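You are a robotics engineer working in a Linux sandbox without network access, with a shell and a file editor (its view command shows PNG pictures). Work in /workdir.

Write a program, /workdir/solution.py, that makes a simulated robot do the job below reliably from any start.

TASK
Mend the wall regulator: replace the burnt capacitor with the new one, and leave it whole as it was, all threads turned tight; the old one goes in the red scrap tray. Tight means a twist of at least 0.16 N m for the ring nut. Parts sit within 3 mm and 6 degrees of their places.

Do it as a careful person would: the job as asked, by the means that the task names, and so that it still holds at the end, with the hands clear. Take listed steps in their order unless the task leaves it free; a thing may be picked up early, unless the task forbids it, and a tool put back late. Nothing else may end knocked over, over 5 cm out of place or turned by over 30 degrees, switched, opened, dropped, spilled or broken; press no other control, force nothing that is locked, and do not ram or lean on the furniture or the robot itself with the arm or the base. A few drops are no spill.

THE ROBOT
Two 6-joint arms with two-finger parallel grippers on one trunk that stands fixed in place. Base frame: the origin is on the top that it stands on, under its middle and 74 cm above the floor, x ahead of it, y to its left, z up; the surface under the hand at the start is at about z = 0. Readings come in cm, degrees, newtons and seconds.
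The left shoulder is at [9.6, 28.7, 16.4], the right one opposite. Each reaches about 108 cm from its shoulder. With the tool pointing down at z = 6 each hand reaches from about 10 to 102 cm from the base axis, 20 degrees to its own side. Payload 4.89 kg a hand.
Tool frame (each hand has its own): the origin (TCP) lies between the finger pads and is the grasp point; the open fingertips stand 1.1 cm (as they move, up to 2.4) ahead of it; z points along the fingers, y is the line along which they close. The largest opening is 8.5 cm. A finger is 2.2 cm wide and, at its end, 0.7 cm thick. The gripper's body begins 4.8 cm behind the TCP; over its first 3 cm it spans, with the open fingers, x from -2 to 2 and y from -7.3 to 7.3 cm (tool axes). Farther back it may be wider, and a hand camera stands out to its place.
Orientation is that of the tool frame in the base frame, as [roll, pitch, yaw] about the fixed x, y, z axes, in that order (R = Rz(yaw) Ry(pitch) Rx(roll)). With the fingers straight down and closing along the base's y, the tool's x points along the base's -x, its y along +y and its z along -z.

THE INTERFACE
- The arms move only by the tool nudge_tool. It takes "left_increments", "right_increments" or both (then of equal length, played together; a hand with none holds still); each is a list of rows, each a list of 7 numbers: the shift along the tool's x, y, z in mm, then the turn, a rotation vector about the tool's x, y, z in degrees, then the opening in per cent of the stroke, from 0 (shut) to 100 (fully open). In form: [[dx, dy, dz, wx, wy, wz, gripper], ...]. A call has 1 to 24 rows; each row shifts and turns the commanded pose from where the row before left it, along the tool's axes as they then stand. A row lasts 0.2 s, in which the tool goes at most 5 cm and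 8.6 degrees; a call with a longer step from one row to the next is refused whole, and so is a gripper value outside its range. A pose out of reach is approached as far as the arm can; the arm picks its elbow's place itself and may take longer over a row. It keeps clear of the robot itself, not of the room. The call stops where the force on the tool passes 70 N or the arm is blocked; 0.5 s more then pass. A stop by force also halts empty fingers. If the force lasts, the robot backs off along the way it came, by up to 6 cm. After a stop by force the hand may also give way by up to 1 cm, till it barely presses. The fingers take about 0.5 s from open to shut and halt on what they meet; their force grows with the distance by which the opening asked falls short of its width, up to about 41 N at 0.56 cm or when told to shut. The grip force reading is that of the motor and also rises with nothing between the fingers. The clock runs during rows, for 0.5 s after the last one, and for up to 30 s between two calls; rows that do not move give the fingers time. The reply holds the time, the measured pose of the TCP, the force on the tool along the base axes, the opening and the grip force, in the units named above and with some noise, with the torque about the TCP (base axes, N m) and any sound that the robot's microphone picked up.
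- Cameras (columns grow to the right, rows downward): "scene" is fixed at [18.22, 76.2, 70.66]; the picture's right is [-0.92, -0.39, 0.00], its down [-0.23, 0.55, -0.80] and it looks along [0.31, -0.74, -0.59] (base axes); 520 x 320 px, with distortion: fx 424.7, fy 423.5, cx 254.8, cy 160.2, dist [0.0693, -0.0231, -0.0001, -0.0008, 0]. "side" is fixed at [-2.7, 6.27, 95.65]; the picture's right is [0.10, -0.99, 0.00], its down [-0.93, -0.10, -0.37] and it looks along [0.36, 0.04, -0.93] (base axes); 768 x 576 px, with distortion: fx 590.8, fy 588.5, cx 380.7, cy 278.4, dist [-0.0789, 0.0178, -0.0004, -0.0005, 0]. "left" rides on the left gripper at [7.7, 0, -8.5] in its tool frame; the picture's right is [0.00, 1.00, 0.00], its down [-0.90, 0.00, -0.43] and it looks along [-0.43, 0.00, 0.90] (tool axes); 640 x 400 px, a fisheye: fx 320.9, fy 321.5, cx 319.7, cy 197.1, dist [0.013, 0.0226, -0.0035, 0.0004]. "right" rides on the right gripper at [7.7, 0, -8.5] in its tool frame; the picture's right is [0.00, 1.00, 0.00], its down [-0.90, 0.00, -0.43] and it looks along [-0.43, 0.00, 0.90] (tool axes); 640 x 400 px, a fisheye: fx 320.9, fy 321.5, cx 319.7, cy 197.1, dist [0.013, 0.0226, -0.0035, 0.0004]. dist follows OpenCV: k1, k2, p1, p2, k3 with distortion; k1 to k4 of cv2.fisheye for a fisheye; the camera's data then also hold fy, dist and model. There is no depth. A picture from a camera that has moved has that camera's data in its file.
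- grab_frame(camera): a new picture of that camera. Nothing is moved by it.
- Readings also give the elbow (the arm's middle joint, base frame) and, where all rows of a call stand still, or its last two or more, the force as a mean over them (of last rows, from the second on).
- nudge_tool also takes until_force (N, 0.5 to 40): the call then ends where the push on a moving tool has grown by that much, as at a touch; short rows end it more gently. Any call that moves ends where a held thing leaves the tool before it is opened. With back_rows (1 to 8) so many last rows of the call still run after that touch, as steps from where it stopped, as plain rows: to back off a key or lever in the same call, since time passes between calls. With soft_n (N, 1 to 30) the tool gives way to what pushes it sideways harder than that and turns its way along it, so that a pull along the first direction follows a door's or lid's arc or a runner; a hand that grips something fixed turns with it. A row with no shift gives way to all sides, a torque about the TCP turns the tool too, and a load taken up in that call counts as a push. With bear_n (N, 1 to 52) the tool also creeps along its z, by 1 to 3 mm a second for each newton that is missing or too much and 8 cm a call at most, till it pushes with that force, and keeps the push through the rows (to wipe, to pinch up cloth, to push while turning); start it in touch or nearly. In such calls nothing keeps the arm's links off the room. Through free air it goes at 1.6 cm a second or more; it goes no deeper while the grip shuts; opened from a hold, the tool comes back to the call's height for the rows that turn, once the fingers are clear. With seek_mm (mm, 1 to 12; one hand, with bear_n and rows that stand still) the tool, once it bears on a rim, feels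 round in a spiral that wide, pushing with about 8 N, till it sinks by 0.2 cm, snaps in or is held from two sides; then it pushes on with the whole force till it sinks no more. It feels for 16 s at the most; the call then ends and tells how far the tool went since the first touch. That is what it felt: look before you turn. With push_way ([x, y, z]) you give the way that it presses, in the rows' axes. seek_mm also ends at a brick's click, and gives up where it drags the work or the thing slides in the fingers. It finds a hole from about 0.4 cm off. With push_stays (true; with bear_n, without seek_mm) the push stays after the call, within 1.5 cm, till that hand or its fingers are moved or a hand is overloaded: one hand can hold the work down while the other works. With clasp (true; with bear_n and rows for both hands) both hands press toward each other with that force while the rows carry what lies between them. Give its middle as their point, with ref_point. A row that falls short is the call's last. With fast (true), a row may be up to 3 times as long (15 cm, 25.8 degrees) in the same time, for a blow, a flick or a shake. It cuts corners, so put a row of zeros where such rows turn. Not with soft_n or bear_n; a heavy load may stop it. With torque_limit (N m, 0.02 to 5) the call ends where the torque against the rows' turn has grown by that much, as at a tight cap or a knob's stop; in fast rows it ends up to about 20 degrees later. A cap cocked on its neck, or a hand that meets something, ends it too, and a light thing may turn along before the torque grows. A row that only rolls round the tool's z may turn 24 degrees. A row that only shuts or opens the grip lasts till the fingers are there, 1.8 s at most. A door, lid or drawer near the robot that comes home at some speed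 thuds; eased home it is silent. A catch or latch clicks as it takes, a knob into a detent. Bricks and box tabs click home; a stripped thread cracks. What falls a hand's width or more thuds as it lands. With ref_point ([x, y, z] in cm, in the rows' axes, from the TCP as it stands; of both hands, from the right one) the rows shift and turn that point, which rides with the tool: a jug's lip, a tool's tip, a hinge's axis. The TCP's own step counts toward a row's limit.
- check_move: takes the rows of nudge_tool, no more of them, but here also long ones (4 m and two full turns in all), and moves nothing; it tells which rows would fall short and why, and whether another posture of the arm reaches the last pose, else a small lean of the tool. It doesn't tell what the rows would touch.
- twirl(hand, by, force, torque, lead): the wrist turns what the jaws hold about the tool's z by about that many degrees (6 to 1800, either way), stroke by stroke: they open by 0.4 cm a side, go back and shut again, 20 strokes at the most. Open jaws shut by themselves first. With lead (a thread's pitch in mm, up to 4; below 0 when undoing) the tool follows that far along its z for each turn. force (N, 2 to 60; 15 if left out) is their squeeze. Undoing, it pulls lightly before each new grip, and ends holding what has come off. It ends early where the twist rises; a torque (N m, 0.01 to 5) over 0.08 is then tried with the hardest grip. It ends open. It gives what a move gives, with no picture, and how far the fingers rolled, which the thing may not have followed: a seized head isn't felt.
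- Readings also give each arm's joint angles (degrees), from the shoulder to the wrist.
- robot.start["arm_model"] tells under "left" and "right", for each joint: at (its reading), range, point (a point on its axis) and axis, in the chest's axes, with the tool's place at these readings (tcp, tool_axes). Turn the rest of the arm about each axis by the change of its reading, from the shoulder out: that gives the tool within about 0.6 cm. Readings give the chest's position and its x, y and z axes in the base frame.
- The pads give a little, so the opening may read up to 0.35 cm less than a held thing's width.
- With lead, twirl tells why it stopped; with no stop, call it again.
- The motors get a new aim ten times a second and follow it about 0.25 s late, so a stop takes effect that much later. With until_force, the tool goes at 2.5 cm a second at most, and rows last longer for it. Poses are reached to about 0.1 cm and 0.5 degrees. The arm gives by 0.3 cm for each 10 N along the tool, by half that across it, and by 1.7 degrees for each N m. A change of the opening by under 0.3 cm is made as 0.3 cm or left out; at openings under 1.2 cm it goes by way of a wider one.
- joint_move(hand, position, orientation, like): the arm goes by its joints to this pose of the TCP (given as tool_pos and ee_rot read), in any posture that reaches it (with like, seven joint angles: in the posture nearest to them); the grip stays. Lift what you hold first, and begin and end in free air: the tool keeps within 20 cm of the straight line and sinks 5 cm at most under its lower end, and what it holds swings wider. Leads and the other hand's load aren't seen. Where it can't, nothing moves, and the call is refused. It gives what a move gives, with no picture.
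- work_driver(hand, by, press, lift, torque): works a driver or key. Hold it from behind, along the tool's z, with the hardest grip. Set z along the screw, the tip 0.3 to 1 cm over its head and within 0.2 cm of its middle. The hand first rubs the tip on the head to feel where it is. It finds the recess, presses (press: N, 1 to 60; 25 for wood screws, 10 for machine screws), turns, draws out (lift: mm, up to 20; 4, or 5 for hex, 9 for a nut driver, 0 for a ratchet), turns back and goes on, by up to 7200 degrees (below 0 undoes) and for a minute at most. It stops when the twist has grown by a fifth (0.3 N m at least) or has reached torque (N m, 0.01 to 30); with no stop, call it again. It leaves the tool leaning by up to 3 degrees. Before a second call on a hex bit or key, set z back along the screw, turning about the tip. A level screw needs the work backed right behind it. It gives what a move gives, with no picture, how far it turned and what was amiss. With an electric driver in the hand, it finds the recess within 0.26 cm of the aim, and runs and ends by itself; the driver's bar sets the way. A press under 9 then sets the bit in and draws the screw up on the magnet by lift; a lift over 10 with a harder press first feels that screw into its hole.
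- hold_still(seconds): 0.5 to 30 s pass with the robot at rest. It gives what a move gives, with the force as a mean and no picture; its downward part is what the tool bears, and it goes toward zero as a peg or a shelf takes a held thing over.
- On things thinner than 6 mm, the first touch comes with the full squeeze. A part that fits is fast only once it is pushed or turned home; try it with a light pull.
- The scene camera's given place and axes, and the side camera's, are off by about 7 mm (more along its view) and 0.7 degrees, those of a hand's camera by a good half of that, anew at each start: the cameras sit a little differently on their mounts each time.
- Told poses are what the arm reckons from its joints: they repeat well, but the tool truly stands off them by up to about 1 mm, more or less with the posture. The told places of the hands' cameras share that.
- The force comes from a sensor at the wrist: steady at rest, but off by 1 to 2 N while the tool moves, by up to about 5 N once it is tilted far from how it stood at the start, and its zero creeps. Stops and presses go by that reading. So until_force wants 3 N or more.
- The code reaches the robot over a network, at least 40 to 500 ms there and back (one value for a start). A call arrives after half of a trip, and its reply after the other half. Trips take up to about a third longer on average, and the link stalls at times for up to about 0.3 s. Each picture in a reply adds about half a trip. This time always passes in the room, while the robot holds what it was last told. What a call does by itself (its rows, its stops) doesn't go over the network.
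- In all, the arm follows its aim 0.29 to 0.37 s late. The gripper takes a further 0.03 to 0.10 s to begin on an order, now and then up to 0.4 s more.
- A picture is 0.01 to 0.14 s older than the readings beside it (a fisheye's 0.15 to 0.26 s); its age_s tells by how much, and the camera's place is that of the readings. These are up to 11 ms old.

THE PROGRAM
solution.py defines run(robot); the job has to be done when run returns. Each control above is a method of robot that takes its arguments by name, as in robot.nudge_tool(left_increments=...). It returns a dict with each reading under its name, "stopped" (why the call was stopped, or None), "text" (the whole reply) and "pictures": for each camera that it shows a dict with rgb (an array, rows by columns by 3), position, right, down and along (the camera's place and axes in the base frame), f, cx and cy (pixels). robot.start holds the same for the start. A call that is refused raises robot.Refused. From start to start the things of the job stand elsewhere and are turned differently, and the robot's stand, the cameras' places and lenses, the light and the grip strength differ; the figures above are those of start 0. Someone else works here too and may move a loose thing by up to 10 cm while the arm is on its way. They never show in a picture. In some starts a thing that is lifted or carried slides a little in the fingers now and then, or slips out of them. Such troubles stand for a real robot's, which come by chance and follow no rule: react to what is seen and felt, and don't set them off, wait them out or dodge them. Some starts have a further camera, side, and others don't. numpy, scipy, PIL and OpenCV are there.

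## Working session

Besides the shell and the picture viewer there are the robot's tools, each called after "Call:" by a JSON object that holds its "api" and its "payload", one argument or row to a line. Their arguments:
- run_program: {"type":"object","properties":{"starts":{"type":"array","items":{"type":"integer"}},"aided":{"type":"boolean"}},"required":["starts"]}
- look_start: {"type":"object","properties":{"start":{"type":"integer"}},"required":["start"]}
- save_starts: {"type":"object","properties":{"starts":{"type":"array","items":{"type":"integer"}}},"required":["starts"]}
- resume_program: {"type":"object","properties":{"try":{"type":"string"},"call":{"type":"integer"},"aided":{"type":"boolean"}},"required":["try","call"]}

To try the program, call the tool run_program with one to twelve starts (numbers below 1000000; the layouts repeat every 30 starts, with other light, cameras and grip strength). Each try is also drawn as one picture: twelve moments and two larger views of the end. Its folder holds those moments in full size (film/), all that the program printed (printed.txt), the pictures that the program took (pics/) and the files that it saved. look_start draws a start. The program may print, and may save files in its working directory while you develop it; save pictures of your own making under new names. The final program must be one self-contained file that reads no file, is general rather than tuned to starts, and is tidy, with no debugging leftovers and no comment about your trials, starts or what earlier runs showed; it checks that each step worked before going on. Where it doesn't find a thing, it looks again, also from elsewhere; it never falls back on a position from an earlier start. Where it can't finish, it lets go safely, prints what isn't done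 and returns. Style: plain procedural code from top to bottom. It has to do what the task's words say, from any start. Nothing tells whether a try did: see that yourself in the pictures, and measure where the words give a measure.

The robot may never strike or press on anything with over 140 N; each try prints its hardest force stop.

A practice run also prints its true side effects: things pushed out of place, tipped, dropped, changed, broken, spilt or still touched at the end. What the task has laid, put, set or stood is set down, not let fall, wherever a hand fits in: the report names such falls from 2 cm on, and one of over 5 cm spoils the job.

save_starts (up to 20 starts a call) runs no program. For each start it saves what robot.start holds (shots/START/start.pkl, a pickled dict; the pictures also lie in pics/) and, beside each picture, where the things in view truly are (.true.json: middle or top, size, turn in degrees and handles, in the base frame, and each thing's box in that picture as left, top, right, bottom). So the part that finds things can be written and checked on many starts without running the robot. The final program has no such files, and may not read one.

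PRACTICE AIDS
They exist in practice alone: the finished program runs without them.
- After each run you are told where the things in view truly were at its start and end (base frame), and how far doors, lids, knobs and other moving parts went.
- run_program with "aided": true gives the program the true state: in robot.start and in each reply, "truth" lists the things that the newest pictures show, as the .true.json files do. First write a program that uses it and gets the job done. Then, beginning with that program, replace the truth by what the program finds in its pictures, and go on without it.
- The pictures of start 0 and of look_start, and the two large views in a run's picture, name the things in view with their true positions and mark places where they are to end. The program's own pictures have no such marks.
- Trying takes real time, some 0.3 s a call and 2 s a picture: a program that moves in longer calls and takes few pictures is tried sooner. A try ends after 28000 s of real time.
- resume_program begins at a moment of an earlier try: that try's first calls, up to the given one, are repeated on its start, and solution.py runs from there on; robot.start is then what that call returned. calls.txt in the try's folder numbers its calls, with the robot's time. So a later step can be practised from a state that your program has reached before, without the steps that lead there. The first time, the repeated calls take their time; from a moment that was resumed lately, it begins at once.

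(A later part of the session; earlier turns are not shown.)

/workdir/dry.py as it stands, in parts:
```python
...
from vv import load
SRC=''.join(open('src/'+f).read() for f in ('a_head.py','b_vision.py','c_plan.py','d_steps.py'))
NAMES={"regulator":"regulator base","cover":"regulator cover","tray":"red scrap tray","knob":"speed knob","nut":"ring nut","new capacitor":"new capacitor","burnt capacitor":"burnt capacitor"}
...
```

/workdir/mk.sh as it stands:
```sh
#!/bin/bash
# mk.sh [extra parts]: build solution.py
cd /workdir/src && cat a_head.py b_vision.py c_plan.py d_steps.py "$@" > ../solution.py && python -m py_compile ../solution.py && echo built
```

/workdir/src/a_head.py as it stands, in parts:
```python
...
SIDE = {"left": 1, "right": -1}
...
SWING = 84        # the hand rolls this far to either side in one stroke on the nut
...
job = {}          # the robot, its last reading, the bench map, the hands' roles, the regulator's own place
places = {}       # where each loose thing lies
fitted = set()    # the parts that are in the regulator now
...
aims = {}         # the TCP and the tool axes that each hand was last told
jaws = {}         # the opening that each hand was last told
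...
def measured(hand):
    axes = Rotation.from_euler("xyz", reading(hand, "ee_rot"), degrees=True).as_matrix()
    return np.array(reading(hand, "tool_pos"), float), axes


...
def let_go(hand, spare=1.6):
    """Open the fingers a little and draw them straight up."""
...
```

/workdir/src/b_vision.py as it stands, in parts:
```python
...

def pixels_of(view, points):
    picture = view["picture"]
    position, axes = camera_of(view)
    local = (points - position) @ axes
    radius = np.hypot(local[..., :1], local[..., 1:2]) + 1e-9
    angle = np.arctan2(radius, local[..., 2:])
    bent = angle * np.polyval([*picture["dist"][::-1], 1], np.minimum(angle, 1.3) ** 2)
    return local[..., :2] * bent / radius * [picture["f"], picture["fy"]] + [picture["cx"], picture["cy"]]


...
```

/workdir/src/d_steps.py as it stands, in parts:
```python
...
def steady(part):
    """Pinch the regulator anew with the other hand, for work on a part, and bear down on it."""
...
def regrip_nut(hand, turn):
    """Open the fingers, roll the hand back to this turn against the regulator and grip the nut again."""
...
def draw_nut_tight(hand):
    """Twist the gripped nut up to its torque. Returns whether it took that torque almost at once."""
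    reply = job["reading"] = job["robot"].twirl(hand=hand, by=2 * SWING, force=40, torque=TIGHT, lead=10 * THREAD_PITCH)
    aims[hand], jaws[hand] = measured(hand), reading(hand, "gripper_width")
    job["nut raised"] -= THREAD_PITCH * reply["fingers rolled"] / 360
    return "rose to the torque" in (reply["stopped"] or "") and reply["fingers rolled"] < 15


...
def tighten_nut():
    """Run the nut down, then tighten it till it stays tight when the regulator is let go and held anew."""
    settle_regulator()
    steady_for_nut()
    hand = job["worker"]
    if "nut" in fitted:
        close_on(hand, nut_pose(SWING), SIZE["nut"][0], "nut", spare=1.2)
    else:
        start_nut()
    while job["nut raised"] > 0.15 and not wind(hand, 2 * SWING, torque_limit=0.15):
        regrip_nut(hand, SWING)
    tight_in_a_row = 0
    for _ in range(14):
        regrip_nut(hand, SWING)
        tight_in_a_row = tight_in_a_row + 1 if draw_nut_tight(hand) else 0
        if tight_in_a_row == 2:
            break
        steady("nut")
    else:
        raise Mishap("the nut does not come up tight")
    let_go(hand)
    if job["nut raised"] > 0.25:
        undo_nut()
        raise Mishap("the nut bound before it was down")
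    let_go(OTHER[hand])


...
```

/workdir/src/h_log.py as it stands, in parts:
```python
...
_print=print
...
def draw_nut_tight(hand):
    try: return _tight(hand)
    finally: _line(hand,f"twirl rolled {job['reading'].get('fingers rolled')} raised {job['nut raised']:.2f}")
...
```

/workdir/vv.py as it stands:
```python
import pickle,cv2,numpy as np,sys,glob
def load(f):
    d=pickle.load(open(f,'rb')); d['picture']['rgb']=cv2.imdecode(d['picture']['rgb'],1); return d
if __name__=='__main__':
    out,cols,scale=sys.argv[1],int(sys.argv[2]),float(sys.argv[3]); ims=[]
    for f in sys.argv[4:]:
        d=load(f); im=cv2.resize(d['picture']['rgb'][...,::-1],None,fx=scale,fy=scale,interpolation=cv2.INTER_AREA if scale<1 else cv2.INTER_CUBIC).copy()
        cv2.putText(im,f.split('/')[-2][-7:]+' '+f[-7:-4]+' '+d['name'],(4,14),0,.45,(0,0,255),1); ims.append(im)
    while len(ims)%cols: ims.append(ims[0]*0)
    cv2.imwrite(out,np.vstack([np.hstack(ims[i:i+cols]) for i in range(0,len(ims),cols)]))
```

```bash
cd /workdir && for f in runs/*/log.txt; do r=$(grep -o 'twirl rolled [0-9.]* raised [-0-9.]*' $f | awk '{printf "%d ",$3}'); [ -n "$r" ] && echo "$(dirname $f | cut -d/ -f2): $r"; done; grep -h -m1 'twirl rolled 18' runs/050_start143/log.txt; ls runs/050_start143 | head -50; sed -n '/twirl/p' runs/050_start143/calls.txt | cut -c1-400
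```

```text
030_start62: 168 123 36 9 0 
031_start29: 168 168 119 40 0 15 5 7 
031_start63: 168 123 29 0 1 
031_start64: 168 108 42 1 1 
031_start70: 168 123 19 8 6 
034_start60: 168 120 50 0 0 
036_start60: 168 120 52 0 0 
049_start92: 168 123 58 0 0 
050_start126: 168 121 50 0 0 
050_start128: 168 122 26 0 0 
050_start134: 168 121 36 0 7 
050_start140: 168 122 44 57 0 1 
050_start143: 168 168 93 18 17 18 0 14 
050_start144: 168 119 36 0 0 
      t551 r twirl rolled 18.0 raised -0.06 [28.34, 0.09, 6.22, 304.5, 0.1] F [0.1, -0.4, 0.5] Tz -0.02 w 3.84 0.1 STOP the twist at the wrist rose to the torque asked for ['fingers rolled: 18.0', 'strokes: 2', 'stopped: the twist at the wrist rose to the torque asked for']
calls.txt
film
film.png
log.txt
pics
printed.txt
solution.py
state01.pkl
state02.pkl
state03.pkl
state04.pkl
state05.pkl
state06.pkl
state07.pkl
state08.pkl
state09.pkl
state10.pkl
state11.pkl
state12.pkl
view001.pkl
view002.pkl
view003.pkl
view004.pkl
view005.pkl
view006.pkl
view007.pkl
view008.pkl
view009.pkl
view010.pkl
view011.pkl
view012.pkl
view013.pkl
view014.pkl
view015.pkl
view016.pkl
view017.pkl
view018.pkl
view019.pkl
view020.pkl
view021.pkl
view022.pkl
view023.pkl
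view024.pkl
view025.pkl
view026.pkl
view027.pkl
view028.pkl
view029.pkl
221 477.2 s twirl
227 495.3 s twirl
233 529.6 s twirl
239 550.8 s twirl
245 571.5 s twirl
251 592.9 s twirl
257 613.2 s twirl
263 634.1 s twirl
```

```bash
cd /workdir && cat res.py src/x_go.py; sed -n 215,240p runs/050_start143/calls.txt; sed -n 185,215p runs/050_start143/log.txt | cut -c1-200
```

```text
# res.py RUN STEP: append a resume state to solution.py and tell the call number
import sys,pickle,base64,zlib,re
run,k=sys.argv[1],int(sys.argv[2]); raw=open(f'runs/{run}/state{k:02d}.pkl','rb').read(); t=pickle.loads(raw)['t']
open('solution.py','a').write(f"\nimport base64,zlib\n_RESUME=_pickle.loads(zlib.decompress(base64.b64decode({base64.b64encode(zlib.compress(raw))!r})))\n")
print('time',t); print(''.join(l[:110].rstrip()+'\n' for l in open(f'runs/{run}/calls.txt') if any(abs(float(x)-t)<1.3 for x in re.findall(r'([\d.]+) s',l[:60])[:1])))

# ================================================================ harness: go on with the lifted cover
_lift=lift_cover
def lift_cover():
    if 'x' in _H: return _lift()
    _H['x']=1; hand='right'; aims[hand]=measured(hand); jaws[hand]=0; lift_off(hand,'cover',(0,0)); park(hand)
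_look=look
def look(hand,name,yaw):
    if job['reading']['time_s']>1500: raise SystemExit
    return _look(hand,name,yaw)
215 454.6 s nudge_tool
216 456.9 s nudge_tool
217 460.6 s nudge_tool
218 462.8 s nudge_tool
219 466.7 s nudge_tool
220 468.7 s nudge_tool
221 477.2 s twirl
222 478.5 s nudge_tool
223 479.5 s nudge_tool
224 481.4 s nudge_tool
225 482.8 s nudge_tool
226 486.4 s nudge_tool
227 495.3 s twirl
228 496.5 s nudge_tool
229 497.6 s nudge_tool
230 499.6 s nudge_tool
231 501.0 s nudge_tool
232 504.4 s nudge_tool
233 529.6 s twirl
234 530.8 s nudge_tool
235 531.8 s nudge_tool
236 533.7 s nudge_tool
237 535.3 s nudge_tool
238 538.4 s nudge_tool
239 550.8 s twirl
240 552.0 s nudge_tool
      t443 r regrip_nut<tighten_nut<attempt n10 [28.33, 0.21, 6.59, 323.7, 0.2] F [0.1, 0.0, 0.9] Tz 0.0 w 2.56 45.9  
      t445 r wind<tighten_nut<attempt n7 [28.33, 0.22, 6.51, 155.6, 0.2] F [0.6, -0.1, 0.1] Tz 0.03 w 2.56 45.3  
      t449 r regrip_nut<tighten_nut<attempt n11 [28.32, 0.21, 6.52, 323.9, -0.2] F [-0.1, 0.1, 1.4] Tz 0.0 w 2.56 46.0  
      t451 r wind<tighten_nut<attempt n7 [28.37, 0.24, 6.44, 155.9, -0.1] F [1.1, -0.3, 0.2] Tz 0.01 w 2.56 45.5  
      t455 r regrip_nut<tighten_nut<attempt n10 [28.36, 0.24, 6.43, 323.8, -0.1] F [-0.9, -1.4, 0.7] Tz 0.01 w 2.6 45.6  
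      t457 r wind<tighten_nut<attempt n7 [28.34, 0.25, 6.35, 155.9, 0.3] F [0.2, 0.8, 0.4] Tz 0.02 w 2.6 46.0  
      t461 r regrip_nut<tighten_nut<attempt n10 [28.32, 0.24, 6.36, 323.7, -0.1] F [0.4, 0.1, 0.5] Tz 0.0 w 2.53 45.5  
      t463 r wind<tighten_nut<attempt n7 [28.35, 0.23, 6.31, 155.4, 0.1] F [0.8, 0.0, 0.1] Tz 0.0 w 2.53 45.6  
      t467 r regrip_nut<tighten_nut<attempt n11 [28.34, 0.23, 6.31, 323.9, 0.2] F [-0.1, -0.4, 0.4] Tz 0.0 w 2.6 45.3  
      t469 r regrip_nut<tighten_nut<attempt n4 [28.34, 0.22, 6.32, 323.9, 0.2] F [0.0, 0.1, 0.7] Tz -0.01 w 2.6 45.7  
      t477 r twirl rolled 168.0 raised 0.06 [28.38, 0.2, 6.24, 155.8, 0.1] F [0.7, 0.4, 0.1] Tz 0.0 w 3.84 0.1  ['fingers rolled: 168.0', 'strokes: 2']
      t478 l set_jaws<steady<tighten_nut n1 [31.16, 5.44, 2.27, 60.2, 38.0] F [-1.6, 1.2, -2.0] Tz 0.15 w 7.28 0.0  
      t480 l feel_down<steady<tighten_nut n1 [31.34, 5.15, 2.69, 59.7, 38.0] F [-1.6, 1.3, -2.6] Tz 0.16 w 7.28 0.0  
      t481 l set_jaws<pinch<steady n1 [31.36, 5.15, 2.73, 59.66, 38.0] F [-1.7, 1.3, -2.4] Tz 0.15 w 5.87 45.8  
      t483 l steady<tighten_nut<attempt n3 [31.38, 5.14, 2.72, 59.66, 38.1] F [-4.6, 1.4, 11.3] Tz 0.12 w 5.87 45.9  
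      t486 r regrip_nut<tighten_nut<attempt n10 [28.36, 0.17, 6.24, 323.9, 0.1] F [-2.3, -2.7, 3.5] Tz 0.02 w 2.56 46.0  
      t495 r twirl rolled 168.0 raised -0.01 [28.57, 0.04, 6.15, 155.8, 0.1] F [0.1, -0.1, 0.4] Tz -0.01 w 3.8 0.2  ['fingers rolled: 168.0', 'strokes: 2']
      t496 l set_jaws<steady<tighten_nut n1 [31.32, 5.11, 2.31, 59.66, 38.0] F [-1.8, 1.5, -2.1] Tz 0.18 w 7.28 0.0  
      t498 l feel_down<steady<tighten_nut n1 [31.3, 5.27, 2.7, 59.66, 38.1] F [-1.6, 1.2, -2.6] Tz 0.16 w 7.28 0.0  
      t500 l set_jaws<pinch<steady n1 [31.33, 5.27, 2.75, 59.66, 38.1] F [-1.6, 0.9, -2.3] Tz 0.16 w 5.87 45.5  
      t501 l steady<tighten_nut<attempt n3 [31.34, 5.26, 2.74, 59.66, 38.1] F [-5.1, 1.2, 11.4] Tz 0.13 w 5.87 45.2  
      t504 r regrip_nut<tighten_nut<attempt n10 [28.53, 0.0, 6.15, 323.8, -0.2] F [-2.0, -2.5, 1.6] Tz -0.07 w 2.6 46.1  
      t530 r twirl rolled 93.0 raised -0.05 [28.38, 0.12, 6.12, 214.5, -0.2] F [-0.1, -0.4, 0.5] Tz 0.0 w 3.84 0.0 STOP the twist at the wrist rose to the torque asked for ['fingers rolled: 93.0', 'st
      t531 l set_jaws<steady<tighten_nut n1 [31.34, 5.26, 2.36, 59.8, 38.0] F [-1.7, 1.2, -1.9] Tz 0.17 w 7.28 0.2  
      t532 l feel_down<steady<tighten_nut n1 [31.31, 5.28, 2.7, 59.84, 38.0] F [-1.8, 1.0, -2.5] Tz 0.16 w 7.28 0.1  
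      t534 l set_jaws<pinch<steady n1 [31.33, 5.28, 2.74, 59.84, 38.0] F [-1.9, 1.1, -2.4] Tz 0.17 w 5.87 46.3  
      t535 l steady<tighten_nut<attempt n3 [31.34, 5.27, 2.73, 59.8, 38.1] F [-5.2, 1.2, 11.2] Tz 0.13 w 5.87 45.4  
      t538 r regrip_nut<tighten_nut<attempt n8 [28.37, 0.09, 6.21, 323.9, -0.2] F [-0.5, -2.1, 0.5] Tz 0.03 w 2.6 46.1  
      t551 r twirl rolled 18.0 raised -0.06 [28.34, 0.09, 6.22, 304.5, 0.1] F [0.1, -0.4, 0.5] Tz -0.02 w 3.84 0.1 STOP the twist at the wrist rose to the torque asked for ['fingers rolled: 18.0', 'st
      t552 l set_jaws<steady<tighten_nut n1 [31.29, 5.26, 2.35, 59.8, 38.0] F [-1.6, 1.2, -2.0] Tz 0.16 w 7.28 0.0  
      t553 l feel_down<steady<tighten_nut n1 [31.33, 5.22, 2.74, 59.74, 38.0] F [-1.8, 1.3, -2.8] Tz 0.16 w 7.28 0.1  
```

```bash
cd /workdir && cat > src/x_tight.py <<'E'

# ================================================================ harness: does the nut turn in the last twists?
def _truth():
    r=job['robot'].grab_frame(camera='scene'); T={t['name']:t for t in r.get('truth') or []}
    if 'ring nut' not in T:
        r=job['robot'].grab_frame(camera='right'); T.update({t['name']:t for t in r.get('truth') or []})
    _print({k:(t['yaw'],t.get('centre',t.get('top'))) for k,t in T.items() if k in('ring nut','regulator base','regulator cover')})
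def tighten_nut():
    for h in SIDE: aims[h]=measured(h)
    jaws.update(left=0,right=3.84); job['steadying']='left'; job['nut raised']=-0.05; fitted.add('nut'); places.pop('nut',None)
    _truth()
    for _ in range(7):
        steady('nut'); regrip_nut('right',SWING); draw_nut_tight('right'); _print(job['reading']['fingers rolled'],job['reading']['stopped']); _truth()
    let_go('right'); let_go('left'); _H['last']=0
E
./mk.sh h_log.py x_tight.py && python res.py 050_start143 7
```

```text
built
time 360.8
175 360.8 s nudge_tool
176 360.9 s check_move
```

Call:
{"api": "resume_program", "payload": {
  "try": "050_start143",
  "call": 233,
  "aided": true
}}

```text
start 143: the program ran to its end; ended at 691 s after 55 calls; force stops 0; side effects: none; picture: runs/051_start143/film.png
truly, at the start (base frame, cm): regulator base middle [23.4, 34.2, 2.8], turned -130.0 degrees; new capacitor middle [37.9, 8.6, 1.1], turned 137.0 degrees; regulator cover middle [23.4, 34.2, 1.9], turned -130.0 degrees; ring nut middle [22.0, 32.5, 3.9], turned -130.0 degrees; speed knob middle [22.0, 32.5, 5.4], turned -130.0 degrees; red scrap tray top [25.0, 13.9, 0.4], turned -131.0 degrees; regulator leaflet middle [53.4, 21.3, 13.3], turned -88.0 degrees; scrap tray middle [25.0, 13.9, 1.3], turned -131.0 degrees
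truly, at the end (base frame, cm): regulator base middle [29.3, 1.9, 2.8], turned -120.0 degrees; new capacitor middle [30.3, 3.8, 1.9], turned -119.0 degrees; regulator cover middle [29.3, 1.9, 1.9], turned -120.0 degrees; ring nut middle [28.2, 0.0, 3.9], turned -96.0 degrees; speed knob middle [24.5, -8.0, 0.8], turned -120.0 degrees; burnt capacitor middle [25.1, 13.9, 1.5], turned 139.0 degrees; red scrap tray top [25.0, 13.9, 0.4], turned -131.0 degrees; scrap tray middle [25.0, 13.9, 1.3], turned -131.0 degrees; regulator leaflet middle [53.4, 21.3, 13.3], turned -88.0 degrees
{'regulator base': (-120.0, [29.5, 2.0, 2.8]), 'regulator cover': (-120.0, [29.6, 2.0, 1.9]), 'ring nut': (-97.0, [28.4, 0.1, 3.9])}
16.0 the twist at the wrist rose to the torque asked for
{'regulator base': (-120.0, [29.4, 2.0, 2.8]), 'regulator cover': (-120.0, [29.4, 2.0, 1.9]), 'ring nut': (-96.0, [28.3, 0.1, 3.9])}
17.0 the twist at the wrist rose to the torque asked for
{'regulator base': (-120.0, [29.3, 2.1, 2.8]), 'regulator cover': (-120.0, [29.3, 2.0, 1.9]), 'ring nut': (-97.0, [28.2, 0.2, 3.9])}
13.0 the twist at the wrist rose to the torque asked for
{'regulator base': (-120.0, [29.3, 2.0, 2.8]), 'regulator cover': (-120.0, [29.3, 2.0, 1.9]), 'ring nut': (-96.0, [28.2, 0.1, 3.9])}
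14.0 the twist at the wrist rose to the torque asked for
{'regulator base': (-120.0, [29.3, 2.0, 2.8]), 'regulator cover': (-120.0, [29.3, 2.0, 1.9]), 'ring nut': (-96.0, [28.2, 0.1, 3.9])}
14.0 the twist at the wrist rose to the torque asked for
{'regulator base': (-120.0, [29.2, 1.9, 2.8]), 'regulator cover': (-120.0, [29.2, 1.9, 1.9]), 'ring nut': (-96.0, [28.1, 0.0, 3.9])}
0.0 the twist at the wrist rose to the torque asked for
{'regulator base': (-120.0, [29.3, 1.9, 2.8]), 'regulator cover': (-120.0, [29.3, 1.9, 1.9]), 'ring nut': (-96.0, [28.2, 0.0, 3.9])}
0.0 the twist at the wrist rose to the torque asked for
{'regulator base': (-120.0, [29.3, 1.9, 2.8]), 'regulator cover': (-120.0, [29.3, 1.9, 1.9]), 'ring nut': (-96.0, [28.2, 0.0, 3.9])}
real seconds 956 cpu 1
```

```bash
cd /workdir && python - <<'E'
p='src/d_steps.py'; s=open(p).read()
s=s.replace('reply["fingers rolled"] < 15','reply["fingers rolled"] < 25')
s=s.replace('''    for _ in range(14):
        regrip_nut(hand, SWING)
        tight_in_a_row = tight_in_a_row + 1 if draw_nut_tight(hand) else 0
        if tight_in_a_row == 2:''','''    for _ in range(16):
        regrip_nut(hand, SWING)
        tight_in_a_row = tight_in_a_row + 1 if draw_nut_tight(hand) else 0
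        if tight_in_a_row == 3:''')
open(p,'w').write(s)
E
./mk.sh h_log.py && python dry.py 0 3
```

```text
built
0 cpu 2 sim 523 pics 26 least 2.0  12 
3 cpu 9 sim 611 pics 31 least 0.7  18 
```

Call:
{"api": "run_program", "payload": {
  "starts": [125,129,131,133,135,137]
}}

```text
start 125: the program ran to its end; ended at 583 s after 298 calls; force stops 0; side effects: none; picture: runs/052_start125/film.png
truly, at the start (base frame, cm): regulator base middle [27.3, 10.6, 2.8], turned -93.0 degrees; new capacitor middle [18.7, 10.1, 1.1], turned -144.0 degrees; regulator cover middle [27.3, 10.6, 1.9], turned -93.0 degrees; ring nut middle [27.2, 8.4, 3.9], turned -93.0 degrees; speed knob middle [27.2, 8.4, 5.4], turned -93.0 degrees; red scrap tray top [20.0, -12.2, 0.4], turned -180.0 degrees; regulator leaflet middle [53.6, 7.1, 13.3], turned -76.0 degrees
truly, at the end (base frame, cm): regulator base middle [28.0, 10.4, 2.8], turned -94.0 degrees; new capacitor middle [28.2, 12.6, 1.9], turned -94.0 degrees; regulator cover middle [28.0, 10.4, 1.9], turned -94.0 degrees; ring nut middle [27.9, 8.2, 3.9], turned -33.0 degrees; speed knob middle [27.9, 8.2, 5.4], turned -94.0 degrees; burnt capacitor middle [20.2, -12.2, 1.5], turned -1.0 degrees; red scrap tray top [20.0, -12.2, 0.4], turned -180.0 degrees; regulator leaflet middle [53.6, 7.1, 13.3], turned -76.0 degrees
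real seconds 710 cpu 11

start 129: the program ran to its end; ended at 616 s after 306 calls; force stops 0; side effects: none; picture: runs/052_start129/film.png
truly, at the start (base frame, cm): regulator base middle [10.8, -9.9, 2.8], turned -104.0 degrees; new capacitor middle [23.4, 12.1, 1.1], turned 87.0 degrees; regulator cover middle [10.8, -9.9, 1.9], turned -104.0 degrees; ring nut middle [10.3, -12.1, 3.9], turned -104.0 degrees; speed knob middle [10.3, -12.1, 5.4], turned -104.0 degrees; red scrap tray top [28.4, -7.5, 0.4], turned -89.0 degrees; regulator leaflet middle [58.8, 7.1, 13.3], turned -88.0 degrees; scrap tray middle [28.4, -7.5, 1.3], turned -89.0 degrees
truly, at the end (base frame, cm): regulator base middle [10.6, -10.3, 2.8], turned -105.0 degrees; new capacitor middle [11.2, -8.2, 1.9], turned -104.0 degrees; regulator cover middle [10.6, -10.3, 1.9], turned -104.0 degrees; ring nut middle [10.1, -12.5, 3.9], turned -70.0 degrees; speed knob middle [10.1, -12.5, 5.4], turned -105.0 degrees; burnt capacitor middle [28.4, -7.5, 1.5], turned 91.0 degrees; red scrap tray top [28.4, -7.5, 0.4], turned -89.0 degrees; regulator leaflet middle [58.8, 7.1, 13.3], turned -88.0 degrees
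real seconds 766 cpu 12

start 131: the program ran to its end; ended at 663 s after 281 calls; force stops 0; side effects: none; picture: runs/052_start131/film.png
truly, at the start (base frame, cm): regulator base middle [37.3, -10.2, 2.8], turned -89.0 degrees; new capacitor middle [29.3, 14.7, 1.1], turned -134.0 degrees; regulator cover middle [37.3, -10.2, 1.9], turned -89.0 degrees; ring nut middle [37.4, -12.4, 3.9], turned -89.0 degrees; speed knob middle [37.4, -12.4, 5.4], turned -89.0 degrees; red scrap tray top [19.5, -15.4, 0.4], turned -58.0 degrees; regulator leaflet middle [57.9, 6.7, 13.3], turned -86.0 degrees
truly, at the end (base frame, cm): regulator base middle [38.0, -10.5, 2.8], turned -89.0 degrees; new capacitor middle [38.0, -8.3, 1.9], turned -89.0 degrees; regulator cover middle [38.0, -10.5, 1.9], turned -89.0 degrees; ring nut middle [38.0, -12.7, 3.9], turned 145.0 degrees; speed knob middle [38.0, -12.7, 5.4], turned -88.0 degrees; burnt capacitor middle [19.6, -15.3, 1.5], turned 122.0 degrees; red scrap tray top [19.5, -15.4, 0.4], turned -58.0 degrees
real seconds 798 cpu 10

start 133: the program ran to its end; ended at 1412 s after 567 calls; force stops 0; side effects: none; picture: runs/052_start133/film.png
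truly, at the start (base frame, cm): regulator base middle [13.9, 4.9, 2.8], turned -52.0 degrees; new capacitor middle [26.4, 14.1, 1.1], turned 22.0 degrees; regulator cover middle [13.9, 4.9, 1.9], turned -52.0 degrees; ring nut middle [15.2, 3.2, 3.9], turned -52.0 degrees; speed knob middle [15.2, 3.2, 5.4], turned -52.0 degrees; red scrap tray top [22.3, -17.7, 0.4], turned -170.0 degrees; regulator leaflet middle [47.7, 5.0, 13.3], turned -70.0 degrees; scrap tray middle [22.3, -17.7, 1.3], turned -170.0 degrees
truly, at the end (base frame, cm): regulator base middle [13.8, 4.6, 2.8], turned -52.0 degrees; new capacitor middle [12.5, 6.3, 1.9], turned -52.0 degrees; regulator cover middle [13.8, 4.6, 1.9], turned -52.0 degrees; ring nut middle [15.2, 2.9, 3.9], turned -1.0 degrees; speed knob middle [15.2, 2.9, 5.4], turned -52.0 degrees; burnt capacitor middle [22.2, -17.7, 1.5], turned 10.0 degrees; red scrap tray top [22.3, -17.7, 0.4], turned -170.0 degrees; regulator leaflet middle [47.7, 5.0, 13.3], turned -70.0 degrees
seat the new capacitor: the new capacitor slipped out of the right hand
seat the new capacitor: the new capacitor slipped out of the right hand
seat the new capacitor: the new capacitor does not stand upright
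seat the new capacitor: the new capacitor does not stand upright
real seconds 1487 cpu 93

start 135: the program ran to its end; ended at 640 s after 313 calls; force stops 0; side effects: none; picture: runs/052_start135/film.png
truly, at the start (base frame, cm): regulator base middle [29.0, 8.2, 2.8], turned -84.0 degrees; new capacitor middle [14.2, 6.1, 1.1], turned 35.0 degrees; regulator cover middle [29.0, 8.2, 1.9], turned -84.0 degrees; ring nut middle [29.2, 6.0, 3.9], turned -84.0 degrees; speed knob middle [29.2, 6.0, 5.4], turned -84.0 degrees; red scrap tray top [25.6, -8.6, 0.4], turned -22.0 degrees; regulator leaflet middle [54.9, 25.5, 13.3], turned -79.0 degrees; scrap tray middle [25.6, -8.6, 1.3], turned -22.0 degrees
truly, at the end (base frame, cm): regulator base middle [28.6, 8.1, 2.8], turned -84.0 degrees; new capacitor middle [28.5, 10.3, 1.9], turned -85.0 degrees; regulator cover middle [28.6, 8.1, 1.9], turned -84.0 degrees; ring nut middle [28.8, 6.0, 3.9], turned -44.0 degrees; speed knob middle [28.8, 6.0, 5.4], turned -85.0 degrees; burnt capacitor middle [25.8, -8.6, 1.5], turned 158.0 degrees; red scrap tray top [25.6, -8.6, 0.4], turned -22.0 degrees; regulator leaflet middle [54.9, 25.5, 13.3], turned -79.0 degrees
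real seconds 852 cpu 12

start 137: the program ran to its end; ended at 727 s after 306 calls; force stops 0; side effects: none; picture: runs/052_start137/film.png
truly, at the start (base frame, cm): regulator base middle [14.0, -1.1, 2.8], turned -55.0 degrees; new capacitor middle [24.2, 18.5, 1.1], turned 102.0 degrees; regulator cover middle [14.0, -1.1, 1.9], turned -55.0 degrees; ring nut middle [15.3, -2.9, 3.9], turned -55.0 degrees; speed knob middle [15.3, -2.9, 5.4], turned -55.0 degrees; red scrap tray top [30.5, -0.6, 0.4], turned 84.0 degrees; regulator leaflet middle [52.1, 4.1, 13.3], turned -94.0 degrees; scrap tray middle [30.5, -0.6, 1.3], turned 84.0 degrees
truly, at the end (base frame, cm): regulator base middle [13.9, -1.2, 2.8], turned -55.0 degrees; new capacitor middle [12.7, 0.6, 1.9], turned -56.0 degrees; regulator cover middle [13.9, -1.2, 1.9], turned -55.0 degrees; ring nut middle [15.2, -3.0, 3.9], turned 0.0 degrees; speed knob middle [15.2, -3.0, 5.4], turned -56.0 degrees; burnt capacitor middle [30.6, -0.4, 1.5], turned 84.0 degrees; red scrap tray top [30.5, -0.6, 0.4], turned 84.0 degrees
real seconds 940 cpu 12
```

```bash
cd /workdir; grep -e ' view [0-9]' -e '^[a-zA-Z]' -e twirl runs/052_start133/log.txt | cut -c1-130; for s in 125 129 131 135 137; do echo $s: $(grep -o 'twirl rolled [0-9.]*' runs/052_start$s/log.txt | awk '{printf "%d ",$3}'); done
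```

```text
   view 1 regulator [13.61, 5.66, 0.0, -52.31]  
   view 1 tray [21.73, -16.75, 0.0, 9.9]  
   view 1 new capacitor [26.03, 14.62, 0.0, 20.9]  
done: find the things
   view 3 regulator [13.83, 4.55, 0.0, -52.21]  
   view 4 regulator [17.2, -1.52, 0.0, -105.16]  
   view 9 regulator [17.0, -1.74, 0.0, -105.13]  
done: pull the knob off
   view 10 regulator [16.91, -1.78, 0.0, -105.22]  
done: undo the ring nut
   view 11 regulator [16.91, -1.7, 0.0, -105.3]  
done: lift the cover off
   view 12 tray [22.23, -17.76, 0.0, 9.75]  
   view 13 regulator [16.88, -1.74, 0.0, -105.22]  
   view 14 tray [22.23, -17.75, 0.0, 9.71]  
   view 14 burnt capacitor [22.13, -17.78, 0.4, 9.85]  
done: put the burnt capacitor in the tray
   view 15 regulator [16.86, -1.74, 0.0, -105.22]  
   view 16 new capacitor [26.28, 14.01, 0.0, 21.72]  
seat the new capacitor: the new capacitor slipped out of the right hand
   view 17 new capacitor [17.47, 0.4, 0.8, -104.92] (2.2, 3.0, 1.6) 
   view 18 new capacitor [17.49, 0.45, 0.8, -105.21] (2.2, 3.0, 1.6) 
seat the new capacitor: the new capacitor slipped out of the right hand
   view 19 new capacitor [21.35, -2.2, 0.0, 156.9] (1.6, 3.0, 2.2) 
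   view 20 new capacitor [21.35, -2.17, 0.0, 157.04] (1.6, 3.0, 2.2) 
   view 21 new capacitor [21.34, -2.19, 0.0, 156.66] (1.6, 3.0, 2.2) 
   view 22 new capacitor [27.44, 0.88, 0.0, 89.84] (1.6, 3.0, 2.2) 
   view 23 new capacitor [27.32, 0.84, 0.0, 88.98] (2.2, 3.0, 1.6) 
   view 24 new capacitor [27.19, 1.3, 0.0, 87.8] (2.2, 3.0, 1.6) 
   view 25 new capacitor [27.16, 1.27, 0.0, 87.28] (2.2, 3.0, 1.6) 
   view 26 new capacitor [27.5, 0.93, 0.0, 90.07] (2.2, 3.0, 1.6) 
   view 27 new capacitor [27.45, 0.87, 0.0, 89.53] (1.6, 3.0, 2.2) 
   view 28 new capacitor [27.3, 0.91, 0.0, 89.81] (2.2, 3.0, 1.6) 
   view 29 new capacitor [27.33, 1.14, 0.0, 89.36] (2.2, 3.0, 1.6) 
   view 30 new capacitor [27.28, 1.07, 0.0, 89.45] (1.6, 3.0, 2.2) 
seat the new capacitor: the new capacitor does not stand upright
   view 31 new capacitor [27.22, 1.13, 0.0, 89.45] (2.2, 3.0, 1.6) 
   view 32 new capacitor [27.17, 1.36, 0.0, 87.1] (2.2, 3.0, 1.6) 
   view 33 new capacitor [27.15, 1.34, 0.0, 86.95] (2.2, 3.0, 1.6) 
   view 34 new capacitor [27.53, 1.0, 0.0, 89.9] (2.2, 3.0, 1.6) 
   view 35 new capacitor [27.43, 0.95, 0.0, 89.91] (1.6, 3.0, 2.2) 
   view 36 new capacitor [27.37, 0.93, 0.0, 89.8] (2.2, 3.0, 1.6) 
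   view 37 new capacitor [27.28, 0.97, 0.0, 88.49] (2.2, 3.0, 1.6) 
   view 38 new capacitor [27.23, 0.82, 0.0, 88.57] (1.6, 3.0, 2.2) 
   view 39 new capacitor [27.19, 0.85, 0.0, 88.71]  
   view 40 new capacitor [27.18, 0.86, 0.0, 88.68]  
seat the new capacitor: the new capacitor does not stand upright
   view 41 new capacitor [42.46, -26.06, 0.0, -105.47]  
   view 42 regulator [16.84, -1.76, 0.0, -105.19]  
   view 43 new capacitor [42.45, -26.08, 0.0, -105.27]  
   view 44 regulator [16.87, -1.72, 0.0, -105.45]  
done: seat the new capacitor
   view 45 regulator [16.84, -1.69, 0.0, -105.44]  
   view 46 cover [33.53, -24.36, 0.0, -105.57]  
done: put the cover on
   view 47 regulator [16.85, -1.66, 0.0, -105.67]  
   view 48 regulator [16.67, -1.65, 0.0, -105.75]  
   view 49 nut [33.45, -14.08, 0.0, -105.4]  
      t1188 r twirl rolled 168.0 raised 0.06 [16.01, -3.76, 6.23, 170.0, 0.2] F [0.5, -0.1, 0.2] Tz 0.01 w 3.88 0.0  ['fingers rol
      t1217 r twirl rolled 122.0 raised 0.01 [16.02, -3.73, 6.15, 244.7, 0.2] F [0.7, -0.2, 0.4] Tz 0.0 w 3.84 0.2 STOP the twist 
      t1241 r twirl rolled 26.0 raised -0.00 [15.99, -3.78, 6.17, 326.0, -0.2] F [0.4, -0.3, -0.3] Tz 0.02 w 3.8 0.1 STOP the twis
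      t1264 r twirl rolled 6.0 raised -0.00 [16.1, -3.78, 6.23, 330.9, -0.3] F [-0.1, -0.3, -0.1] Tz 0.02 w 3.8 0.1 STOP the twist
      t1286 r twirl rolled 6.0 raised -0.01 [16.07, -3.78, 6.23, 324.2, -0.2] F [0.9, 0.0, 0.0] Tz 0.01 w 3.8 0.0 STOP the twist a
      t1310 r twirl rolled 0.0 raised -0.01 [16.04, -3.87, 6.16, 321.5, -0.2] F [0.6, -0.3, -0.2] Tz 0.02 w 3.91 0.1 STOP the twis
done: tighten the ring nut
   view 50 regulator [16.46, -1.78, 0.0, -105.75]  
   view 51 knob [28.95, -6.43, 0.0, -94.71]  
   view 52 regulator [16.47, -1.77, 0.0, -105.76]  
   view 53 regulator [16.55, -1.65, 0.0, -105.72]  
done: push the knob on
   view 54 regulator [16.55, -1.64, 0.0, -105.73]  
   view 55 regulator [13.77, 4.57, 0.0, -52.28]  
done: put the regulator back
   view 56 tray [22.22, -17.73, 0.0, 9.79]  
   view 56 burnt capacitor [22.11, -17.79, 0.4, 9.64]  
done: make sure of the scrap
done: draw the hands clear
real seconds 1487 cpu 93
125: 168 168 1 0 1
129: 168 168 55 1 1 1
131: 168 168 121 41 5 5 0
135: 168 124 26 1 9 0
137: 168 122 19 1 9
```

View /workdir/runs/052_start133/film.png

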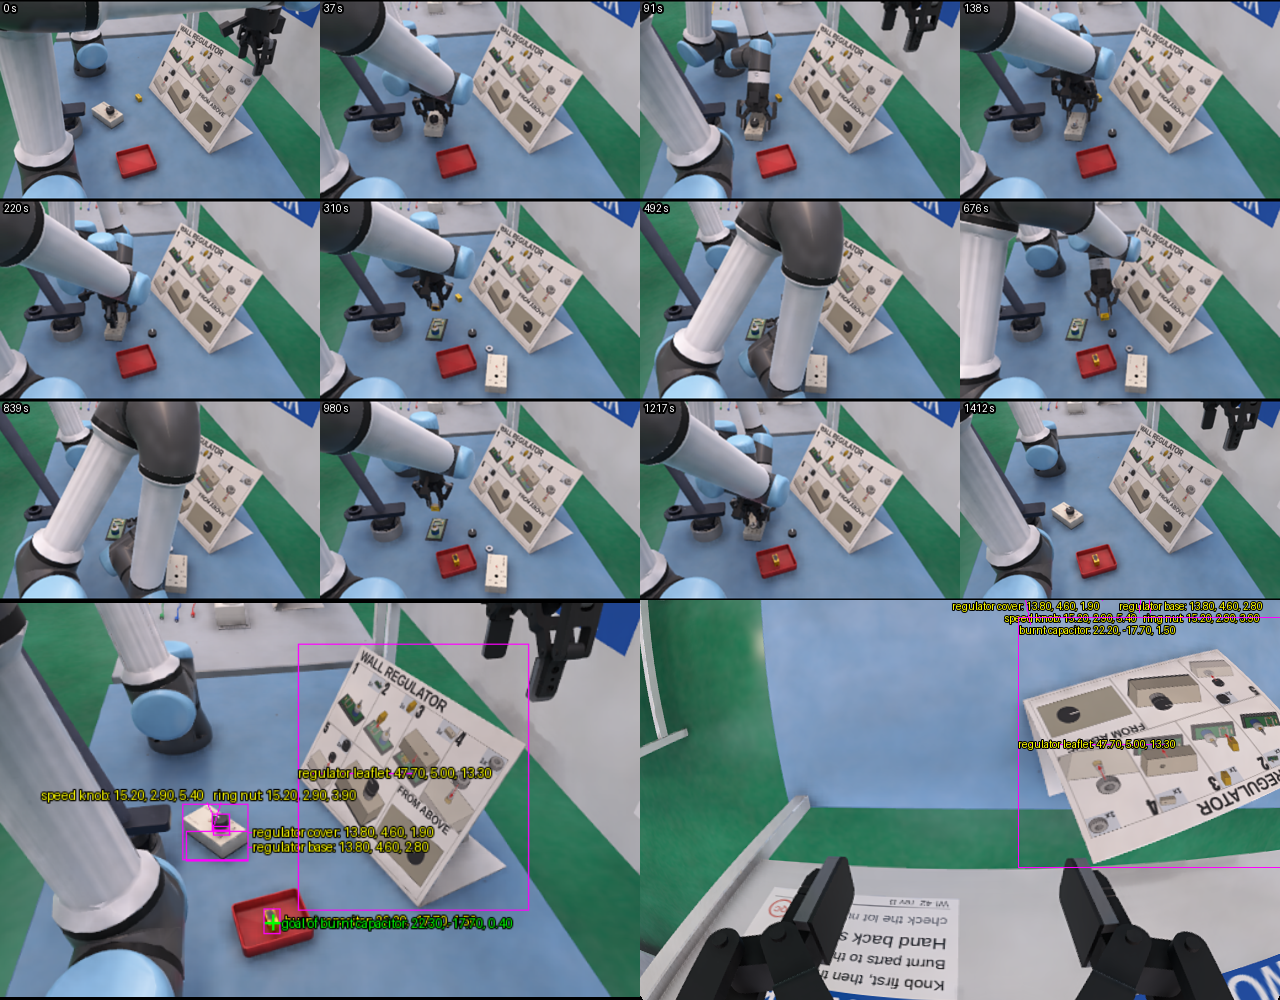

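```bash
cd /workdir && cat vv.py; cat > crop.py <<'E'
# crop.py out.png cols size pkl... : crops round the noted thing
import sys,pickle,cv2,numpy as np
from vv import load
SRC=''.join(open('src/'+f).read() for f in ('a_head.py','b_vision.py'))
g={}; exec(SRC,g)
out,cols,half=sys.argv[1],int(sys.argv[2]),int(sys.argv[3]); ims=[]
for f in sys.argv[4:]:
    d=load(f); g['mounts'].clear(); g['mounts'].update(d['mounts'])
    v={'hand':d['hand'],'picture':d['picture']}; p=d['places'][d['name']]
    c=g['pixels_of'](v,np.array([p[0],p[1],1.0])).astype(int)
    im=cv2.copyMakeBorder(d['picture']['rgb'],200,200,200,200,cv2.BORDER_CONSTANT)
    im=im[c[1]+200-half:c[1]+200+half,c[0]+200-half:c[0]+200+half]
    im=cv2.resize(im,(240,240),interpolation=cv2.INTER_CUBIC); cv2.putText(im,f[-7:-4],(3,16),0,.55,(255,255,255),2); ims.append(im)
while len(ims)%cols: ims.append(0*ims[0])
cv2.imwrite(out,np.vstack([np.hstack(ims[i:i+cols]) for i in range(0,len(ims),cols)])[...,::-1])
E
python crop.py v/t.png 6 60 $(for i in $(seq 17 40); do printf "runs/052_start133/view%03d.pkl " $i; done); awk '/view 16 new/,/view 24 new/' runs/052_start133/log.txt | cut -c1-210
```

```text
import pickle,cv2,numpy as np,sys,glob
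def load(f):
    d=pickle.load(open(f,'rb')); d['picture']['rgb']=cv2.imdecode(d['picture']['rgb'],1); return d
if __name__=='__main__':
    out,cols,scale=sys.argv[1],int(sys.argv[2]),float(sys.argv[3]); ims=[]
    for f in sys.argv[4:]:
        d=load(f); im=cv2.resize(d['picture']['rgb'][...,::-1],None,fx=scale,fy=scale,interpolation=cv2.INTER_AREA if scale<1 else cv2.INTER_CUBIC).copy()
        cv2.putText(im,f.split('/')[-2][-7:]+' '+f[-7:-4]+' '+d['name'],(4,14),0,.45,(0,0,255),1); ims.append(im)
    while len(ims)%cols: ims.append(ims[0]*0)
    cv2.imwrite(out,np.vstack([np.hstack(ims[i:i+cols]) for i in range(0,len(ims),cols)]))
   view 16 new capacitor [26.28, 14.01, 0.0, 21.72]  
      t339 r glide<travel<close_on n2 [26.34, 13.99, 10.51, 201.8, -0.1] F [0.3, -0.4, -0.6] Tz 0.0 w 5.05 0.1  
      t343 r feel_down<close_on<take n8 [26.29, 14.02, 3.46, 201.8, -0.2] F [-0.5, -0.4, 0.3] Tz 0.01 w 5.05 0.1  
      t345 r set_jaws<pinch<close_on n1 [26.29, 14.03, 3.5, 201.8, -0.1] F [-0.3, -1.1, 2.3] Tz 0.0 w 3.0 42.4  
      t347 r glide<carry<insert n2 [26.29, 14.05, 5.23, 201.8, -0.2] F [-0.2, -0.7, -0.7] Tz 0.0 w 3.0 42.9  
      t351 r glide<carry<insert n17 [17.36, 0.43, 8.79, 74.5, -0.1] F [0.4, -0.4, -0.6] Tz 0.01 w 0.0 34.2 STOP stopped in row 17 (right hand): the held thing left the tool; the commanded pose is now th 
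seat the new capacitor: the new capacitor slipped out of the right hand
      t353 r set_jaws<let_go<free_hands n1 [17.37, 0.44, 8.78, 74.6, -0.0] F [0.3, -0.5, -0.5] Tz 0.01 w 1.6 0.0  
      t354 r glide<let_go<free_hands n1 [17.35, 0.41, 10.48, 74.6, -0.0] F [-0.2, -0.8, -0.6] Tz -0.01 w 1.6 0.0  
      t357 r glide<view_from<look n4 [16.7, -1.95, 10.48, 74.6, -0.0] F [-0.5, -0.5, -0.2] Tz 0.0 w 8.51 0.1  
   view 17 new capacitor [17.47, 0.4, 0.8, -104.92] (2.2, 3.0, 1.6) 
      t368 r glide<view_from<look n4 [16.76, -2.06, 10.47, 75.1, -0.0] F [-0.4, 0.0, -0.3] Tz 0.0 w 8.51 0.1  
   view 18 new capacitor [17.49, 0.45, 0.8, -105.21] (2.2, 3.0, 1.6) 
      t379 r glide<travel<close_on n2 [17.56, 0.47, 10.46, 75.1, 0.1] F [-0.5, -0.8, -0.4] Tz 0.0 w 5.02 0.0  
      t383 r feel_down<close_on<take n7 [17.48, 0.52, 3.58, 74.6, 0.1] F [-0.1, -0.3, 0.4] Tz 0.01 w 5.02 0.0  
      t386 r set_jaws<pinch<close_on n1 [17.48, 0.49, 3.78, 74.6, 0.1] F [-0.5, 1.3, 4.7] Tz 0.03 w 3.0 42.5  
      t389 r glide<carry<set_down n3 [17.47, 0.44, 8.15, 74.6, 0.1] F [-0.3, -0.7, -0.8] Tz 0.0 w 3.0 42.7  
      t390 r glide<carry<set_down n15 [17.4, 2.8, 8.08, 96.7, -0.0] F [-0.2, -0.9, -0.3] Tz 0.01 w 0.0 34.9 STOP stopped in row 4 (right hand): the held thing left the tool; the commanded pose is now the 
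seat the new capacitor: the new capacitor slipped out of the right hand
      t392 r set_jaws<let_go<free_hands n1 [17.4, 2.79, 8.08, 96.7, 0.1] F [-0.1, -0.9, -0.6] Tz 0.01 w 1.6 0.0  
      t393 r glide<let_go<free_hands n2 [17.4, 2.78, 10.54, 96.7, -0.0] F [-0.2, -0.2, -0.7] Tz 0.0 w 1.6 0.0  
      t396 r glide<view_from<look n4 [17.66, 0.31, 10.51, 96.7, -0.0] F [-0.4, -0.4, -0.3] Tz 0.01 w 8.51 0.1  
   view 19 new capacitor [21.35, -2.2, 0.0, 156.9] (1.6, 3.0, 2.2) 
      t400 r glide<view_from<look n5 [21.68, -4.7, 10.49, 96.7, -0.0] F [-0.3, -0.2, -0.3] Tz 0.0 w 8.51 0.0  
   view 20 new capacitor [21.35, -2.17, 0.0, 157.04] (1.6, 3.0, 2.2) 
      t412 r glide<view_from<look n11 [23.64, -3.1, 10.49, 157.0, 0.3] F [-0.4, -0.8, 0.1] Tz 0.01 w 8.51 0.1  
   view 21 new capacitor [21.34, -2.19, 0.0, 156.66] (1.6, 3.0, 2.2) 
      t422 r glide<travel<close_on n4 [20.77, -1.87, 10.5, 156.9, 20.2] F [0.6, -0.4, -0.3] Tz 0.05 w 5.02 0.0  
      t426 r feel_down<close_on<take n8 [20.77, -1.98, 2.85, 156.4, 20.1] F [0.2, -0.5, -0.4] Tz 0.07 w 5.02 0.1  
      t428 r set_jaws<pinch<close_on n1 [20.77, -1.98, 2.86, 156.4, 20.1] F [0.1, -0.3, 0.1] Tz 0.06 w 3.0 42.6  
      t432 r glide<carry<set_down n4 [20.76, -2.01, 8.12, 156.4, 20.0] F [0.7, -0.2, -1.1] Tz 0.03 w 3.0 42.7  
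      t435 r glide<carry<set_down n9 [27.51, 1.59, 8.12, 89.97, 20.1] F [-0.2, 0.3, -0.1] Tz 0.03 w 3.0 43.0  
      t439 r feel_down<set_down<bring n14 [27.5, 1.57, 2.84, 90.07, 20.1] F [-0.2, 0.3, 0.4] Tz 0.04 w 3.0 42.5 STOP stopped in row 14 (right hand): the force on the tool changed by as much as was asked; the 
      t441 r set_jaws<let_go<set_down n1 [27.5, 1.56, 2.84, 90.07, 20.1] F [0.0, 0.1, -0.2] Tz 0.03 w 4.56 0.1  
      t443 r glide<let_go<set_down n4 [27.53, 1.59, 10.57, 90.1, 19.9] F [-0.1, 0.0, -0.7] Tz 0.01 w 4.56 0.0  
      t446 r glide<view_from<look n6 [27.49, -1.47, 10.57, 90.1, 0.1] F [-0.2, -0.1, -0.1] Tz 0.0 w 8.51 0.1  
   view 22 new capacitor [27.44, 0.88, 0.0, 89.84] (1.6, 3.0, 2.2) 
      t450 r glide<travel<close_on n8 [27.36, -0.87, 10.54, 89.91, -54.9] F [-0.5, -2.9, 1.3] Tz -0.06 w 4.64 0.1  
      t455 r feel_down<close_on<roll_over n9 [27.37, -0.86, 2.44, 89.87, -54.9] F [-0.6, -2.5, 1.1] Tz -0.07 w 4.64 0.0  
      t457 r set_jaws<pinch<close_on n1 [27.37, -0.87, 2.46, 89.87, -54.9] F [-0.7, -2.7, 0.9] Tz -0.07 w 3.0 42.5  
      t461 r glide<roll_over<put_right n13 [27.52, 2.25, 3.97, 89.63, 35.1] F [0.7, 0.1, 1.3] Tz 0.0 w 3.0 7.5  
      t462 r feel_down<roll_over<put_right n6 [27.51, 2.26, 3.97, 89.53, 35.0] F [0.2, 0.2, 0.6] Tz -0.02 w 2.96 42.1 STOP stopped in row 2 (right hand): the force on the tool changed by as much as was asked; t
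      t464 r set_jaws<roll_over<put_right n1 [27.52, 2.25, 3.97, 89.53, 35.0] F [0.4, 0.1, 0.1] Tz -0.02 w 4.22 0.1  
      t468 r glide<roll_over<put_right n13 [27.35, -0.63, 2.86, 90.18, -55.1] F [-0.4, -2.3, 1.3] Tz -0.04 w 4.22 0.2  
      t469 r feel_down<roll_over<put_right n1 [27.36, -0.63, 2.5, 90.13, -55.2] F [-0.2, -2.6, 1.0] Tz -0.03 w 4.22 0.1  
      t470 r set_jaws<pinch<roll_over n1 [27.35, -0.64, 2.51, 90.13, -55.2] F [-0.4, -2.1, 1.4] Tz -0.05 w 3.0 43.2  
      t474 r glide<roll_over<put_right n13 [27.45, 2.5, 3.66, 90.02, 35.1] F [0.6, 0.4, -0.7] Tz -0.02 w 3.0 42.6  
      t476 r feel_down<roll_over<put_right n6 [27.39, 2.51, 2.65, 90.01, 35.0] F [-0.2, 0.5, 0.2] Tz 0.04 w 3.0 43.0 STOP stopped in row 6 (right hand): the force on the tool changed by as much as was asked; th
      t478 r set_jaws<roll_over<put_right n1 [27.39, 2.51, 2.64, 90.01, 35.0] F [0.0, 0.4, -0.1] Tz 0.03 w 4.14 0.1  
      t480 r glide<let_go<roll_over n4 [27.36, 2.49, 10.53, 90.01, 34.9] F [0.4, 0.9, -0.6] Tz -0.02 w 4.14 0.0  
      t483 r glide<view_from<look n8 [27.47, -1.63, 10.48, 89.9, -0.1] F [-0.3, 0.1, 0.1] Tz 0.0 w 8.47 0.0  
   view 23 new capacitor [27.32, 0.84, 0.0, 88.98] (2.2, 3.0, 1.6) 
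      t488 r glide<travel<close_on n8 [27.34, -0.63, 10.53, 88.8, -54.9] F [-1.0, -2.7, 0.5] Tz -0.11 w 4.6 0.0  
      t492 r feel_down<close_on<roll_over n9 [27.29, -0.63, 2.41, 88.85, -55.1] F [-0.7, -2.6, 1.2] Tz -0.07 w 4.6 0.2  
      t495 r set_jaws<pinch<close_on n1 [27.28, -0.65, 2.43, 88.76, -55.1] F [-0.8, -2.9, 1.5] Tz -0.08 w 3.0 43.0  
      t498 r glide<roll_over<put_right n13 [27.37, 2.52, 3.63, 88.93, 34.9] F [0.3, 0.1, -0.4] Tz 0.0 w 3.0 42.6  
      t501 r feel_down<roll_over<put_right n6 [27.36, 2.51, 2.58, 88.93, 34.8] F [-0.3, 0.6, 0.6] Tz 0.04 w 3.0 42.8 STOP stopped in row 6 (right hand): the force on the tool changed by as much as was asked; th
      t502 r set_jaws<roll_over<put_right n1 [27.36, 2.51, 2.58, 88.93, 34.8] F [-0.2, 0.5, 0.1] Tz 0.04 w 4.14 0.1  
      t504 r glide<let_go<roll_over n4 [27.24, 2.56, 10.47, 88.87, 34.8] F [-0.2, 0.1, -0.7] Tz 0.03 w 4.14 0.2  
      t507 r glide<view_from<look n8 [27.19, -1.58, 10.6, 89.2, 0.3] F [-0.5, -0.4, -0.5] Tz 0.01 w 8.51 0.1  
   view 24 new capacitor [27.19, 1.3, 0.0, 87.8] (2.2, 3.0, 1.6) 
```

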